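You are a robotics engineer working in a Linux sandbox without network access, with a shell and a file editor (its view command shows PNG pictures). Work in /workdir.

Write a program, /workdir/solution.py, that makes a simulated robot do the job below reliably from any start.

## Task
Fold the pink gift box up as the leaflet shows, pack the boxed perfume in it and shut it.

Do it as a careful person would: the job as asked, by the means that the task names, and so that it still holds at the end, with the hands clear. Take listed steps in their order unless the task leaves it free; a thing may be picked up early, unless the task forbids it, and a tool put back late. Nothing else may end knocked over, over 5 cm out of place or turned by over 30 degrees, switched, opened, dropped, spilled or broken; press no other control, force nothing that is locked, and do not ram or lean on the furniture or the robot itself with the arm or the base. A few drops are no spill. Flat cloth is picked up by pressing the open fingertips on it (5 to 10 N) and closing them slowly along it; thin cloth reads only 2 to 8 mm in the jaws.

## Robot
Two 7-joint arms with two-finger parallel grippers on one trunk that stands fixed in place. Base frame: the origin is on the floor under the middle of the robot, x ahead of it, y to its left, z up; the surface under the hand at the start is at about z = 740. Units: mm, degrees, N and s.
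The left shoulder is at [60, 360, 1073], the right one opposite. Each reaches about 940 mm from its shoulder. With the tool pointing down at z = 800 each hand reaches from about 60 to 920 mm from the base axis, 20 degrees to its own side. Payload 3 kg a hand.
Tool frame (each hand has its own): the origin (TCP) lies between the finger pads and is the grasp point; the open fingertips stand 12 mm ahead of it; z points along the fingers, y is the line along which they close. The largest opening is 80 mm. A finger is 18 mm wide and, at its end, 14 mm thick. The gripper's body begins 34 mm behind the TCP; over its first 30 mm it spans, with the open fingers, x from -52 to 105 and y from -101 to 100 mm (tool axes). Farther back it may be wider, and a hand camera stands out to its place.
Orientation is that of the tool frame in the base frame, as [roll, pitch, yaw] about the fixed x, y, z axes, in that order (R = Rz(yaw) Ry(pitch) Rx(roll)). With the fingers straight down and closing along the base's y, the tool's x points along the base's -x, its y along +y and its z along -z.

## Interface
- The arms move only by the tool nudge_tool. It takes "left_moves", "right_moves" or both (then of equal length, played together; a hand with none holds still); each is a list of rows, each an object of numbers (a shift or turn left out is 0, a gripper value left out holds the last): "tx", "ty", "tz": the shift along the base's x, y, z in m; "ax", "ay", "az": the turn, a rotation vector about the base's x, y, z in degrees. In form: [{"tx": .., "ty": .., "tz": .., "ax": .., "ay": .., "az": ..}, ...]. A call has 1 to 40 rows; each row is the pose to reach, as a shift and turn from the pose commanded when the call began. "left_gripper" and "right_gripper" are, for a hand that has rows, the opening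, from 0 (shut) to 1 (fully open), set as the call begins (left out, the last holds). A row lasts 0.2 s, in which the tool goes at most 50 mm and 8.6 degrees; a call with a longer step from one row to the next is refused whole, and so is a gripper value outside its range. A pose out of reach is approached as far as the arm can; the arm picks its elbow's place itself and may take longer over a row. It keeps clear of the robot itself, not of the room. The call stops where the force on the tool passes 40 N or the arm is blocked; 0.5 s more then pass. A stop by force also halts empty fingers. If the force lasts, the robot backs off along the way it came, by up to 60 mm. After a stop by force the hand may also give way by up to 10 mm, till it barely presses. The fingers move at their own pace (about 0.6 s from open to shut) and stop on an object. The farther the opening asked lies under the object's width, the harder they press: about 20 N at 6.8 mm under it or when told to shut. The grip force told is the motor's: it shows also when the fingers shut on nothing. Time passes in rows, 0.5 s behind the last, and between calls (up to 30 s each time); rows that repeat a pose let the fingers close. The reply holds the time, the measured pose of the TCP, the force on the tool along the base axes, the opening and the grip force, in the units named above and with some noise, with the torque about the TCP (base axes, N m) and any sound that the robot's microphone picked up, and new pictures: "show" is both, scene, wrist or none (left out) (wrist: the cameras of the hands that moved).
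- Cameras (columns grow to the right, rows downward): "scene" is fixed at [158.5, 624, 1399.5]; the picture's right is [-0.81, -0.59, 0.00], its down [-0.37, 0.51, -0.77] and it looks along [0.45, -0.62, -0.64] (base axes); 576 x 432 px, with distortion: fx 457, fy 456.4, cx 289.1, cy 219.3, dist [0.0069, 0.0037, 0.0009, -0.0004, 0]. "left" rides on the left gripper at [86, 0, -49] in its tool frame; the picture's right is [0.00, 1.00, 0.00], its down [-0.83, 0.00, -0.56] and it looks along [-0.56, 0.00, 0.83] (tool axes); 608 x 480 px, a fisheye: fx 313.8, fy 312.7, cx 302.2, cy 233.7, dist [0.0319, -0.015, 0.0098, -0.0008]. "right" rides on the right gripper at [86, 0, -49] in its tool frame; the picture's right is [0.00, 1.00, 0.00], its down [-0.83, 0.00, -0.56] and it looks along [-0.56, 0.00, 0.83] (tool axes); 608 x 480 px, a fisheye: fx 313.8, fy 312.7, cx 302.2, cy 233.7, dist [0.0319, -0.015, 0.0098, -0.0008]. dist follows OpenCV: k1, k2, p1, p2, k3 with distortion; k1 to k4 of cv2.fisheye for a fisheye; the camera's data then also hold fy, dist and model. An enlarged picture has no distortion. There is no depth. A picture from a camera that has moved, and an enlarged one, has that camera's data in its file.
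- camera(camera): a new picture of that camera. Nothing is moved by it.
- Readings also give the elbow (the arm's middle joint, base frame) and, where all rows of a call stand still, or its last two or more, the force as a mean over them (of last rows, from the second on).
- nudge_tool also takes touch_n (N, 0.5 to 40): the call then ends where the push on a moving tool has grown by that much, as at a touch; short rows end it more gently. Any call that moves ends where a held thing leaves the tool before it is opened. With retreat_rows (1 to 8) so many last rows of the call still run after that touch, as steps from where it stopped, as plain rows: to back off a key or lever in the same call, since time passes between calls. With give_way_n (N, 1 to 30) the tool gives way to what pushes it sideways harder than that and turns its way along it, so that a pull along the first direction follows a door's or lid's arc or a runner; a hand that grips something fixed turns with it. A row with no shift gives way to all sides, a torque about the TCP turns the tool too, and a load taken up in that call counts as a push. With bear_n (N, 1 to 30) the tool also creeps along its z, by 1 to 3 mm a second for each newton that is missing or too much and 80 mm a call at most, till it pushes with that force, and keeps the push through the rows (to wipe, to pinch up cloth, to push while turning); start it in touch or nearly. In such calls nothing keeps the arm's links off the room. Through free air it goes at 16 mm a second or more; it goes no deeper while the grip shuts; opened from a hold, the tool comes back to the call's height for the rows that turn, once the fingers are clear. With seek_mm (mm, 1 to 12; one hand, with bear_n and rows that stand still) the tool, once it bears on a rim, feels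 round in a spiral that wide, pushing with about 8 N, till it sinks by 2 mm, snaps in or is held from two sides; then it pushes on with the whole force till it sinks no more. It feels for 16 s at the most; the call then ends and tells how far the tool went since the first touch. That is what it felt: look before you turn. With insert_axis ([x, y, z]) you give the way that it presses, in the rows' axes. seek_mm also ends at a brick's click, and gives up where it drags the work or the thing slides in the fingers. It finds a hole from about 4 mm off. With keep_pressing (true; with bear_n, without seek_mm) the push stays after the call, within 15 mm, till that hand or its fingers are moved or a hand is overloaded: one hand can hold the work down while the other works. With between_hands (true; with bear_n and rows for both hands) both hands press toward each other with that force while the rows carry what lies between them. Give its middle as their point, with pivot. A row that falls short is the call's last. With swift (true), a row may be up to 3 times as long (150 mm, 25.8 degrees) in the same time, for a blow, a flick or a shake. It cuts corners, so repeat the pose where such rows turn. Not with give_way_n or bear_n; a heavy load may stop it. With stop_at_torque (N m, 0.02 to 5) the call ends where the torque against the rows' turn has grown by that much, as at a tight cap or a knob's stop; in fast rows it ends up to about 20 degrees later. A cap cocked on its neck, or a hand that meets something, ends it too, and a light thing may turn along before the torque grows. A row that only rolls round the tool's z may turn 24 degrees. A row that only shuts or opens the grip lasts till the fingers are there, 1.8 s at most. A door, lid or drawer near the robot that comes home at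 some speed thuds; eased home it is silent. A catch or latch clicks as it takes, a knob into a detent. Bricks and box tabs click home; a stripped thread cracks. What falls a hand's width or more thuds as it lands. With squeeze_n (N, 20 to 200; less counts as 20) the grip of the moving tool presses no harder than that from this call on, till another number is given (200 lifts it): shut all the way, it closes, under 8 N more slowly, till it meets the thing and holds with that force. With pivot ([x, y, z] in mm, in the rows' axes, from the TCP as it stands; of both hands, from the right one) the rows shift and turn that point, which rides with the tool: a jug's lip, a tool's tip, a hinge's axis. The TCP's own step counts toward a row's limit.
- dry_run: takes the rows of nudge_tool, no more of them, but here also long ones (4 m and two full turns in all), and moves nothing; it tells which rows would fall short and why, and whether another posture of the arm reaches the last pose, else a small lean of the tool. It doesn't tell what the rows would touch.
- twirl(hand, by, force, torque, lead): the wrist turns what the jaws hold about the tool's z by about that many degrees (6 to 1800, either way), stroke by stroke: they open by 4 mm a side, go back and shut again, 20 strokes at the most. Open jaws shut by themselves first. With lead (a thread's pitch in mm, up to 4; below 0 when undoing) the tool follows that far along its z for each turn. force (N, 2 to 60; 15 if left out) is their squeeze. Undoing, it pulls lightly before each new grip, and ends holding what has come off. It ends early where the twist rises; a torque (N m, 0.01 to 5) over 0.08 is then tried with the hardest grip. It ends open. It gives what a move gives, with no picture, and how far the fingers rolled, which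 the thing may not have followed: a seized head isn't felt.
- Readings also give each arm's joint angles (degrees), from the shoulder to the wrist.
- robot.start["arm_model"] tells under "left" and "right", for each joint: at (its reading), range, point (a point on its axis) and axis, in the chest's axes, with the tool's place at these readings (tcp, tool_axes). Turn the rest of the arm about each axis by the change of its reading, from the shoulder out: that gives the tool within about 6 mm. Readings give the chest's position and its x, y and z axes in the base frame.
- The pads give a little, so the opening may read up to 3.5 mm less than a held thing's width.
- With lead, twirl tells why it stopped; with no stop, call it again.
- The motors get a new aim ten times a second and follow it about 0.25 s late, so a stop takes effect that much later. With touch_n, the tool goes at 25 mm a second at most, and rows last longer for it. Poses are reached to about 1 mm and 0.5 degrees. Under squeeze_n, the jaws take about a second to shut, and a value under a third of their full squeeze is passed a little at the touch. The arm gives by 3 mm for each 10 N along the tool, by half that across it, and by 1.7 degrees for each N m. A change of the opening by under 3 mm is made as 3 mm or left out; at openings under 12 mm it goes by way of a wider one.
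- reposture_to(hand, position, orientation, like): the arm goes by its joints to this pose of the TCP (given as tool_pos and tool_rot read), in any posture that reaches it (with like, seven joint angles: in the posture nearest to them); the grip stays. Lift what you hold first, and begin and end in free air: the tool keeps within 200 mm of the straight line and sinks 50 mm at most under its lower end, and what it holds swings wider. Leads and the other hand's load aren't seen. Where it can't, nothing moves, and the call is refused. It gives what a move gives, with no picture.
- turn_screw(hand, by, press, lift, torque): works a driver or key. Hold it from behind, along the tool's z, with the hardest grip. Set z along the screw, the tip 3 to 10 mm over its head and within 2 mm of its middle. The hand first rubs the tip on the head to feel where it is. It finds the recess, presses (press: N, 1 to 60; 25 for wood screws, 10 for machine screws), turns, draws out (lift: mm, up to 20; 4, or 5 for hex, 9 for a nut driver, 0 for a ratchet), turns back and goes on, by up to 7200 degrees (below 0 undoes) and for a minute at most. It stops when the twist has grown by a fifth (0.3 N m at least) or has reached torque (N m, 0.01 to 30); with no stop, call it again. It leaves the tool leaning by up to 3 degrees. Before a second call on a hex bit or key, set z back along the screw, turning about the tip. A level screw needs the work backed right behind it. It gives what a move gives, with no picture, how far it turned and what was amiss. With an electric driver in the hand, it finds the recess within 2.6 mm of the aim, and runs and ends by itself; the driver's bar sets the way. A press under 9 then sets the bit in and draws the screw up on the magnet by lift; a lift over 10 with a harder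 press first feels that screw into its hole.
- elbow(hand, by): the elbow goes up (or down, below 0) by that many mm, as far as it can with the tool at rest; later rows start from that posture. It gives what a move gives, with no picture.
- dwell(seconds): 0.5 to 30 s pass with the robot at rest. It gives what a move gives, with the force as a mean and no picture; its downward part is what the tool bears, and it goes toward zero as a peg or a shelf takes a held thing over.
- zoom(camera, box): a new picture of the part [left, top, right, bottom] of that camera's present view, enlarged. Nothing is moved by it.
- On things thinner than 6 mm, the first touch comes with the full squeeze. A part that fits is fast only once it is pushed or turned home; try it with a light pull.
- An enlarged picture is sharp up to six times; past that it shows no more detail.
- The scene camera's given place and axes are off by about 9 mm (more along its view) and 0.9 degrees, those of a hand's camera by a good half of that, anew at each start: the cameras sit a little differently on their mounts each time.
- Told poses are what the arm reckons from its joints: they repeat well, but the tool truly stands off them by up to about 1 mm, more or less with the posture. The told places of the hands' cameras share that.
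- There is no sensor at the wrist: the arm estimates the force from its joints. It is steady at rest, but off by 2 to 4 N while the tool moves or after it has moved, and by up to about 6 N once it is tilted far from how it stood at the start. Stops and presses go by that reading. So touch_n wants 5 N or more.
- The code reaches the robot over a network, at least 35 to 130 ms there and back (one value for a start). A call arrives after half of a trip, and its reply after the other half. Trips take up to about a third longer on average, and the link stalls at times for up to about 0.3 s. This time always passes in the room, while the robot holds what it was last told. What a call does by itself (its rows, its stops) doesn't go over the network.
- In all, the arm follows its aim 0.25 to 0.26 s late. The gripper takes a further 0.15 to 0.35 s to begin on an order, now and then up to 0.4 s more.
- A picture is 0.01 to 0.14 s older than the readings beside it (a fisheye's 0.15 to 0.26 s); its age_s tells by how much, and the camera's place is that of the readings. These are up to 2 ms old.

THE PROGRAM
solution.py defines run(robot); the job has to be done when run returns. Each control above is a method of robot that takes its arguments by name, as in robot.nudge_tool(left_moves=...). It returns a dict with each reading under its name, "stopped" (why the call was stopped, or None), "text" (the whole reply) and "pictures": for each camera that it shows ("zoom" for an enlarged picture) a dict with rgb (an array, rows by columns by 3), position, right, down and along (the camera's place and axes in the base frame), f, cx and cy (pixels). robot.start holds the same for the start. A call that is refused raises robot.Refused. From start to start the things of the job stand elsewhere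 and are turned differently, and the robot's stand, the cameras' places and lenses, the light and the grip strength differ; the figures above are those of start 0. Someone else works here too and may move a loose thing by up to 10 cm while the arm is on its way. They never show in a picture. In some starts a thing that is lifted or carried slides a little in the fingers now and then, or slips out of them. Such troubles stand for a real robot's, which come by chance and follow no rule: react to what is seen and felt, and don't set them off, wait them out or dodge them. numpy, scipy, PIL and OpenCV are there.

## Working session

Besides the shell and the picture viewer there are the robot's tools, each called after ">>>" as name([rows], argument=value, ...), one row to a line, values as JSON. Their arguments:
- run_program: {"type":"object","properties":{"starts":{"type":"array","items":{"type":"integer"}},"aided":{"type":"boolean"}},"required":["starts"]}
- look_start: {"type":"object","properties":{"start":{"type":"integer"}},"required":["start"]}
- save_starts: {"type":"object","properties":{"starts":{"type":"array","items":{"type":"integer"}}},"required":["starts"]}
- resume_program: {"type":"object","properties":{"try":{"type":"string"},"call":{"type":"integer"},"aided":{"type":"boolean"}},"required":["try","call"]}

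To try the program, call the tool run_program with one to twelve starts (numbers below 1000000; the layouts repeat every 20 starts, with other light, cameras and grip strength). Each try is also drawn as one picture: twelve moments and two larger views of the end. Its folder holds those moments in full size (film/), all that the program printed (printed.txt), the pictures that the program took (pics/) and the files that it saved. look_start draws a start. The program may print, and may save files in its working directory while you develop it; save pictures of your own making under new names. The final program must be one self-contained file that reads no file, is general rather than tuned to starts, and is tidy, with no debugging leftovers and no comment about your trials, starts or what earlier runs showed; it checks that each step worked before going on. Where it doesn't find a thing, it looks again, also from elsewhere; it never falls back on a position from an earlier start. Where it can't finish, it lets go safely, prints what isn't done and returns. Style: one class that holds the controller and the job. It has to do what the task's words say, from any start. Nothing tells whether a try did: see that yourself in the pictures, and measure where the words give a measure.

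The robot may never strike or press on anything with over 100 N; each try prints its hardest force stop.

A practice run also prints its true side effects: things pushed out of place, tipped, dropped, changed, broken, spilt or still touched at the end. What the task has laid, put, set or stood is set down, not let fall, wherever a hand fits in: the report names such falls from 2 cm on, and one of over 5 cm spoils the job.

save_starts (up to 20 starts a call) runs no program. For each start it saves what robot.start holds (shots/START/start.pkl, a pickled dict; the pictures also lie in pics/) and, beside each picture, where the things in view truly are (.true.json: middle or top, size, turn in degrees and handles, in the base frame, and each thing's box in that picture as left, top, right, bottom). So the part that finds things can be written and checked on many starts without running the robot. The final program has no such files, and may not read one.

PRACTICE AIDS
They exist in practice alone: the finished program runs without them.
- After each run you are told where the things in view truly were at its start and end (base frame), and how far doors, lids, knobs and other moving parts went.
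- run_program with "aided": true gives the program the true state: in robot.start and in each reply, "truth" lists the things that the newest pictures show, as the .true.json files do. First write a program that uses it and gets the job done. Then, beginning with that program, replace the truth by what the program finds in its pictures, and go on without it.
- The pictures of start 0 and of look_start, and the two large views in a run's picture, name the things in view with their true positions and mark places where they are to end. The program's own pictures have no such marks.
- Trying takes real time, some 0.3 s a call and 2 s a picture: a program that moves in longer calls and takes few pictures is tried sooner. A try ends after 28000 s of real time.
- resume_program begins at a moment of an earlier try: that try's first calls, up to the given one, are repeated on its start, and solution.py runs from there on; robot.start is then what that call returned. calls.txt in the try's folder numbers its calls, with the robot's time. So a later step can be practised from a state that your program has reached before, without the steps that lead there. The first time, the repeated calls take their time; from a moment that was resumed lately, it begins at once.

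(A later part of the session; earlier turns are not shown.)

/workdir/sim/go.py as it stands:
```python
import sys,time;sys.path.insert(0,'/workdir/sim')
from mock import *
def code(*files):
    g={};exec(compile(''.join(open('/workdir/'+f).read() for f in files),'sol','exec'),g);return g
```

```bash
cd /workdir && ls && cat exp/lib.py && cat exp/s0.py exp/s1.py exp/s2.py exp/e13.py exp/e14.py mk.sh p.sh
```

```text
exp
mk.sh
p.sh
pics
runs
shots
sim
solution.py
start0
tools
view
import numpy as np, cv2, pickle, json
from scipy.spatial.transform import Rotation as Rot, Slerp
np.set_printoptions(precision=1,suppress=True,linewidth=200)
A=np.array
def fm(v,n=1): return ','.join(f'{x+0:.{n}f}' for x in v)
def unit(v):
    v=A(v,float);return v/np.linalg.norm(v)
def rx(d): return Rot.from_euler('x',d,degrees=True).as_matrix()
def ry(d): return Rot.from_euler('y',d,degrees=True).as_matrix()
def rz(d): return Rot.from_euler('z',d,degrees=True).as_matrix()
def frame(z,x):
    z=unit(z);x=A(x,float);x=unit(x-z*(x@z));return np.column_stack([x,np.cross(z,x),z])
DOWN=frame([0,0,-1],[-1,0,0])
L,R_='left','right'
def ang(Ra,Rb): return np.degrees(np.linalg.norm(Rot.from_matrix(Ra@Rb.T).as_rotvec()))
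class Ctl:
    def __init__(s,robot):
        s.robot=robot;s.last=robot.start;s.cmd={h:s.meas(h) for h in (L,R_)};s.T={};s.n=0
        s.note(robot.start)
    def note(s,r):
        if 'left_tool_pos' in r: s.last=r
        s.now={}
        for t in r.get('truth',[]) or []:
            n=t['name'].replace('pink gift box ','');s.T[n]=t;s.now[n]=t
        return r
    def meas(s,h):
        return A(s.last[h+'_tool_pos'],float),Rot.from_euler('xyz',s.last[h+'_tool_rot'],degrees=True).as_matrix()
    def setbox(s,x,y,yaw,z=740.):
        s.bo=A([x,y,z],float);s.bR=rz(yaw)
    def W(s,p,R=None):
        return (s.bo+s.bR@A(p,float),s.bR@R) if R is not None else s.bo+s.bR@A(p,float)
    def B(s,p): return s.bR.T@(A(p,float)-s.bo)
    def rows(s,paths,step,astep):
        n=max(len(p) for p in paths.values())
        cur={h:s.cmd[h] for h in paths};out={h:[] for h in paths}
        for i in range(n):
            k=1;tg={}
            for h,p in paths.items():
                tg[h]=p[min(i,len(p)-1)]
                k=max(k,int(np.ceil(np.linalg.norm(tg[h][0]-cur[h][0])/step-1e-6)),int(np.ceil(ang(tg[h][1],cur[h][1])/astep-1e-6)))
            for h in paths:
                rv=Rot.from_matrix(tg[h][1]@cur[h][1].T).as_rotvec()
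                for j in range(1,k+1):
                    out[h].append((cur[h][0]+(tg[h][0]-cur[h][0])*j/k,Rot.from_rotvec(rv*j/k).as_matrix()@cur[h][1]))
                cur[h]=tg[h]
        return out
    def enc(s,h,poses):
        p0,R0=s.cmd[h];o=[]
        for p,R in poses:
            d=(p-p0)/1000;rv=Rot.from_matrix(R@R0.T).as_rotvec(degrees=True)
            o.append(dict(tx=float(d[0]),ty=float(d[1]),tz=float(d[2]),ax=float(rv[0]),ay=float(rv[1]),az=float(rv[2])))
        return o
    def go(s,left=None,right=None,step=40,astep=8,gl=None,gr=None,show=None,tag='',free=False,**kw):
        paths={}
        for h,p,g in ((L,left,gl),(R_,right,gr)):
            if p is None and g is not None: p=[s.cmd[h]]*4
            if p is not None: paths[h]=[p] if isinstance(p,tuple) else list(p)
        rows=s.rows(paths,step,astep);n=len(next(iter(rows.values())));i=0
        while i<n:
            j=min(n,i+40)
            for k in range(i,j):
                if any(ang(rows[h][k][1],s.cmd[h][1])>170 for h in rows): j=k;break
            a=dict(kw)
            for h in rows: a[h+'_moves']=s.enc(h,rows[h][i:j])
            if gl is not None: a['left_gripper']=gl/80
            if gr is not None: a['right_gripper']=gr/80
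            if show and j==n: a['show']=show
            r=s.note(s.robot.nudge_tool(**a));s.n+=1
            for h in rows: s.cmd[h]=rows[h][j-1]
            i=j
            soft=any(k in kw for k in ('bear_n','give_way_n'))
            if r['stopped'] or soft:
                for h in rows: s.cmd[h]=s.meas(h)
            else:
                for h in rows:
                    if np.linalg.norm(s.meas(h)[0]-s.cmd[h][0])>8: print('  OFF',h,s.meas(h)[0]-s.cmd[h][0],round(ang(s.meas(h)[1],s.cmd[h][1])),r['text'][:300].split('clock')[0])
            if r['stopped']: break
        if tag is not None or r['stopped']: s.report(tag,list(rows),r)
        if free:
            for h in rows: s.cmd[h]=s.meas(h)
        return r
    def report(s,tag,hs,r):
        o=f'[{s.n}] {tag} t={r["clock"]:.0f}'
        for h in hs:
            if hasattr(s,'bo'): o+=f' {h[0].upper()} p={fm(s.B(s.meas(h)[0]),0)} e={fm(s.bR.T@(s.meas(h)[0]-s.cmd[h][0]))} F={fm(s.bR.T@A(r[h+"_wrist_force"]),0)} o={r[h+"_opening"]:.0f}'
            else: o+=f' {h[0].upper()} p={s.meas(h)[0]} F={r[h+"_wrist_force"]}'
        if r['stopped']: o+=' STOP '+str(r['stopped']).replace('the force on the tool changed by as much as was asked','touch').split(';')[0][:110]
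        for k in r:
            if 'sound' in k or 'heard' in k: o+=f' {k}={r[k]}'
        print(o,s.angles(False) if s.now else '')
    SHORT={'front wall':'F','back wall':'B','lid':'LID','tuck flap':'TUCK','left front ear':'lfe','right front ear':'rfe','left back ear':'lbe','right back ear':'rbe','left outer wall':'lo','right outer wall':'ro','left wall top':'lt','right wall top':'rt','left inner wall':'li','right inner wall':'ri','left lid wing':'lw','right lid wing':'rw'}
    def angles(s,pr=True):
        o=' '.join(f'{v}={s.now[k]["now"]:.0f}' for k,v in s.SHORT.items() if k in s.now and abs(s.now[k]['now'])>0.5)
        b=s.now.get('pink gift box')
        o=f"| {o} | {fm(b['centre'],0)} {b['yaw']:.0f} {b['tilt']}" if b else '| '+o
        if pr: print('      ',o)
        return o
    def cam(s,c='scene'):
        r=s.note(s.robot.camera(camera=c));s.n+=1;print(f'[{s.n}] cam {c}');s.angles();return r
    def zoom(s,c,box):
        s.n+=1;return s.note(s.robot.zoom(camera=c,box=[int(b) for b in box]))
    def dwell(s,t):
        s.n+=1;r=s.note(s.robot.dwell(seconds=t));s.report('dwell',[L,R_],r);return r
def project(pic,P):
    P=np.atleast_2d(P)-A(pic['position']);x=P@A(pic['right']);y=P@A(pic['down']);z=P@A(pic['along'])
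    f=pic['f'];fy=pic.get('fy',f);d=pic.get('dist')
    if pic.get('model')=='fisheye':
        r=np.hypot(x,y)+1e-12;t=np.arctan2(r,z);t=t*(1+d[0]*t**2+d[1]*t**4+d[2]*t**6+d[3]*t**8);u=x/r*t;v=y/r*t
    else:
        u=x/z;v=y/z
        if d is not None:
            r2=u*u+v*v;k=1+d[0]*r2+d[1]*r2**2+d[4]*r2**3
            u,v=u*k+2*d[2]*u*v+d[3]*(r2+2*u*u),v*k+d[2]*(r2+2*v*v)+2*d[3]*u*v
    return np.column_stack([pic['cx']+f*u,pic['cy']+fy*v])
def truebox(c):
    M={'pink gift box':('centre',(0,0)),'front wall':('pivot',(0.15,-54)),'back wall':('pivot',(-0.1,54)),'left outer wall':('pivot',(-88.3,-0.3)),'right outer wall':('pivot',(88.25,0.05)),'inside':('top',(-0.1,3.9))}
    a=[];b=[]
    for n,(k,p) in M.items():
        if n in c.now: a.append(p);b.append(c.now[n][k][:2])
    for n,p,par in (('left wall top',(-146.2,-0.5),['left outer wall']),('right wall top',(146.3,0.2),['right outer wall']),('lid',(-0.3,111.9),['back wall'])):
        if n in c.now and all(q in c.now for q in par):
            t=np.radians(c.now[par[0]]['now']);p0=A(M[par[0]][1]);a.append(p0+(A(p)-p0)*np.cos(t));b.append(c.now[n]['pivot'][:2])
    a=A(a);b=A(b);a0=a-a.mean(0);b0=b-b.mean(0)
    y=np.degrees(np.arctan2((a0[:,0]*b0[:,1]-a0[:,1]*b0[:,0]).sum(),(a0*b0).sum()))
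    o=b.mean(0)-rz(y)[:2,:2]@a.mean(0);c.setbox(o[0],o[1],y);return A([o[0],o[1],y])
def sind(a): return np.sin(np.radians(a))
def cosd(a): return np.cos(np.radians(a))
def hand(cam,lean=0,toward=0):
    return Rot.from_rotvec(A([-sind(toward),cosd(toward),0])*lean,degrees=True).as_matrix()@frame([0,0,-1],[cosd(cam),sind(cam),0])
def _at(s,p,R,loc=(0,0,12)): return s.W(A(p,float)-R@A(loc,float),R)
Ctl.at=_at
def _up(s,h,z): return (s.cmd[h][0]+A([0,0,z]),s.cmd[h][1])
Ctl.up=_up
def _yawof(s,h):
    R=s.bR.T@s.cmd[h][1];z=R[:,2];ax=np.cross(z,[0,0,-1]);n=np.linalg.norm(ax)
    if n>1e-9: R=Rot.from_rotvec(ax/n*np.arctan2(n,-z[2])).as_matrix()@R
    a=np.degrees(np.arctan2(R[1,0],R[0,0]));lo=-345 if h==L else -195
    return (a-lo)%360+lo
def _travel(s,h,tgt,z=130):
    """up, over (turning the safe way round), to above the target"""
    p0,R0=s.cmd[h];a0=_yawof(s,h);keep=s.cmd[h];s.cmd[h]=tgt;a1=_yawof(s,h);s.cmd[h]=keep
    zz=max(740+z,tgt[0][2]);pa=A([p0[0],p0[1],max(zz,p0[2])]);pb=A([tgt[0][0],tgt[0][1],zz])
    Rm=s.bR@hand((a0+a1)/2) if abs(a1-a0)>100 else Rot.from_rotvec(Rot.from_matrix(tgt[1]@R0.T).as_rotvec()/2).as_matrix()@R0
    return [(pa,R0),((pa+pb)/2,Rm),(pb,tgt[1])]
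Ctl.travel=_travel

def dirw(c,v): return [float(x) for x in c.bR@unit(v)]
def square(c,tx,ty):
    truebox(c);R=hand(-90)
    P=lambda s,z:c.at([s*178,0,z],R)
    c.go(left=c.travel(L,P(-1,60),100),right=c.travel(R_,P(1,60),100),gl=0,gr=0,tag=None)
    c.go(left=[P(-1,z) for z in (30,12,5,2,0)],right=[P(1,z) for z in (30,12,5,2,0)],tag=None)
    y0=np.degrees(np.arctan2(c.bR[1,0],c.bR[0,0]));o0=c.bo.copy();pl=[];pr=[]
    for t in np.linspace(0,1,7)[1:]:
        c.setbox(o0[0]+(tx-o0[0])*t,o0[1]+(ty-o0[1])*t,y0+(-90-y0)*t);pl.append(P(-1,0));pr.append(P(1,0))
    c.go(left=pl,right=pr,step=20,astep=5,tag='drag')
    c.go(left=c.up(L,40),right=c.up(R_,40),tag=None,free=True);truebox(c)
def hold(c,h,p,R,n=25,loc=(0,0,12),k=0.6):
    c.go(**{h:[c.at([p[0],p[1],z],R,loc) for z in (12,6,4,3)]},tag=None)
    ax=unit(k*c.cmd[h][1][:,2]+(1-k)*A([0,0,-1.]))
    c.go(**{h:[c.cmd[h]]*5},bear_n=n,insert_axis=[float(v) for v in ax],keep_pressing=True,tag='hold');truebox(c)
def front_hold(c):
    R=hand(-270,20,90)
    c.go(left=c.travel(L,c.at([-30,26,30],R),30),right=c.travel(R_,c.at([45,-135,40],hand(-90)),100),gl=80,gr=0,tag=None)
    hold(c,L,[-30,26],R,loc=(6,0,12))
OUT=A([(-211,-38),(-211,38),(-124,194),(-63,264),(63,264),(124,194),(211,38),(211,-38),(135,-94),(110,-107.5),(85,-112.3),(-85,-112.3),(-110,-107.5),(-135,-94)],float)
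def place(c):
    truebox(c);P=OUT@c.bR[:2,:2].T+c.bo[:2];pf=c.T['boxed perfume']['centre']
    return max(P[:,0].min()+112.3-10,410),max(c.bo[1],pf[1]+320)
def face(hinge,b,r,sg=-1,t=1.5):
    """(y,z) of the point r along a wall's outer face"""
    return hinge+sg*(r*cosd(b)+t*sind(b)),1.5+r*sind(b)-t*cosd(b)
def front_lift(c):
    RL=hand(-270,24,90)
    P=lambda y,z,l=0:c.at([38,y,z],hand(0,l,-90),(0,-13.5,12))
    c.go(left=c.travel(L,c.at([-24,0,30],RL),30),right=c.travel(R_,P(-135,30),60),gl=80,gr=0,tag=None,free=True)
    hold(c,L,[-24,0],RL,loc=(6,0,12))
    c.go(right=[P(-125,20),P(-118,8),P(-117,2),P(-116,0.6),P(-113,0.6),P(-111,0.6),P(-111,0.6)],tag=None)
    aa=[0]*6+[4,9,15,22,30,38,45,50]
    c.go(right=[P(-54-57*cosd(a),0.6+57*sind(a),np.clip(a-15,0,15)) for a in aa],bear_n=10,insert_axis=dirw(c,[0,1,0]),tag='lift')
    c.dwell(1)
    c.go(right=P(-130,40,10),tag='off',free=True);truebox(c)
def front_fold(c,tops=(147,)):
    R=hand(-90,20,-90);RL=hand(-270,20,90)
    Q=lambda b:c.at([50,*face(-54,b,np.interp(b,[8,45],[52,48]))],R,(-8.7,0,12))
    c.go(left=[c.up(L,25),c.at([-30,26,20],RL)],right=[c.cmd[R_],c.at([50,-125,30],R,(-8.7,0,12))],tag=None,free=True)
    hold(c,L,[-30,26],RL,loc=(6,0,12));a=8
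    c.go(right=[c.at([50,-122,z],R,(-8.7,0,12)) for z in (12,7.5)],tag=None)
    for top in tops:
        c.go(right=[Q(b) for b in np.linspace(a,top,int((top-a)/14)+2)],step=30,tag=f'fold {top}')
        c.dwell(5);a=60
        c.go(right=[Q(b) for b in np.linspace(top,a,6)],step=30,tag='off')
    print(truebox(c))
def back_lift(c):
    RH=hand(-90,20,-90);R=hand(-90)
    P=lambda x,a:c.at([x,54+178*cosd(a),0.6+178*sind(a)],R,(0,(13.5+15)*np.sign(R[0,1]),12))
    c.go(left=c.up(L,60),right=c.up(R_,80),tag=None,free=True);truebox(c)
    c.go(left=c.travel(L,P(-80,8),90),gl=30,tag=None,free=True)
    c.go(right=c.travel(R_,c.at([25,-2,30],RH),110),gr=80,tag=None,free=True)
    hold(c,R_,[25,-2],RH,n=28,loc=(6,0,12))
    c.go(left=[P(-78,3),P(-77,0.6),P(-76,0)]+[P(-66,0)]*3,tag='pre')
    c.go(left=[P(-66,a) for a in (2,5,9,14,20)],tag='lift')
    c.go(left=[P(-66,a) for a in range(28,109,10)],tag='lift');c.dwell(1.5)
    c.go(left=[P(-66,a) for a in (95,80,68)]+[P(-100,68)],tag='off',free=True);print(truebox(c))
def back_fold(c,top=149):
    RH=hand(0)
    c.go(right=c.travel(R_,c.at([184,0,30],RH),90),gr=66,tag=None,free=True);truebox(c)
    hold(c,R_,[184,0],RH,n=28)
    Q=lambda b,r,l:c.at([-10,*face(54,b,r,1)],hand(-90,l,90),(8.7,0,12))
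    p=Q(46,205,0)
    c.go(left=[(A([*c.cmd[L][0][:2],740+230.]),c.cmd[L][1]),(A([*p[0][:2],740+230.]),p[1]),p],tag='behind',free=True)
    c.go(left=[Q(b,200,max(0,b-60)*0.6) for b in (55,65,75,85,95,105)],tag='push')
    c.go(left=[Q(b,r,32) for b,r in ((112,170),(118,140),(123,110),(127,80),(130,60),(133,48))],step=20,tag='down')
    c.go(left=[Q(b,48,32) for b in np.linspace(136,top,4)],tag='over');c.dwell(5)
    c.go(left=[Q(b,r,32) for b,r in ((135,48),(122,60),(115,100),(105,140),(90,190),(75,205))],tag='off',free=True);print(truebox(c))
def run(robot):
    c=Ctl(robot)
    square(c,*place(c));front_lift(c);front_fold(c,(128,149))
def run(robot):
    c=Ctl(robot);truebox(c)
    back_lift(c);back_fold(c)
#!/bin/bash
cat "$@" > /workdir/solution.py
#!/bin/bash
d=$(ls -d /workdir/runs/* | tail -${1:-1} | head -1); echo $d; cut -c1-${2:-230} $d/printed.txt
```

```bash
cd /workdir && wc -l sim/*.py tools/*.py && cat /tmp/t.py; cat /tmp/a.py; cat runs/020_start0/calls.txt | tail -30
```

```text
    4 sim/go.py
  181 sim/mock.py
  106 sim/model.py
   32 tools/geom_fit.py
   18 tools/mont.py
   24 tools/ortho.py
   13 tools/plan_all.py
   12 tools/room.py
  390 total
import sys;sys.path.insert(0,'/workdir/sim')
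from go import *
m=Mock(0,mu_finger=0.6);m.load('/tmp/st1.pkl');code('exp/lib.py','exp/s0.py','exp/s1.py','exp/s2.py','exp/e14.py')['run'](m)
sheet(m.frames[5:],m.arm,'view/a.png',cols=5,az=170,el=15,dist=1100,at=(0,60,100),size=(380,330))
import sys;sys.path.insert(0,'/workdir/sim')
from go import *
m=Mock(0,mu_finger=0.6);code('exp/lib.py','exp/s0.py','exp/s1.py','exp/e13.py')['run'](m);m.save('/tmp/st1.pkl')
1 3.0 s nudge_tool
2 4.7 s nudge_tool
3 6.5 s nudge_tool
4 7.3 s nudge_tool
5 12.5 s nudge_tool
6 13.4 s nudge_tool
7 14.8 s nudge_tool
8 16.4 s nudge_tool
9 17.7 s nudge_tool
10 21.1 s nudge_tool
11 22.6 s dwell
12 23.6 s nudge_tool
13 26.9 s nudge_tool
14 28.3 s nudge_tool
15 29.8 s nudge_tool
16 30.8 s nudge_tool
17 33.3 s nudge_tool
18 38.9 s dwell
19 40.6 s nudge_tool
20 42.8 s nudge_tool
21 48.4 s dwell
22 50.1 s nudge_tool
```

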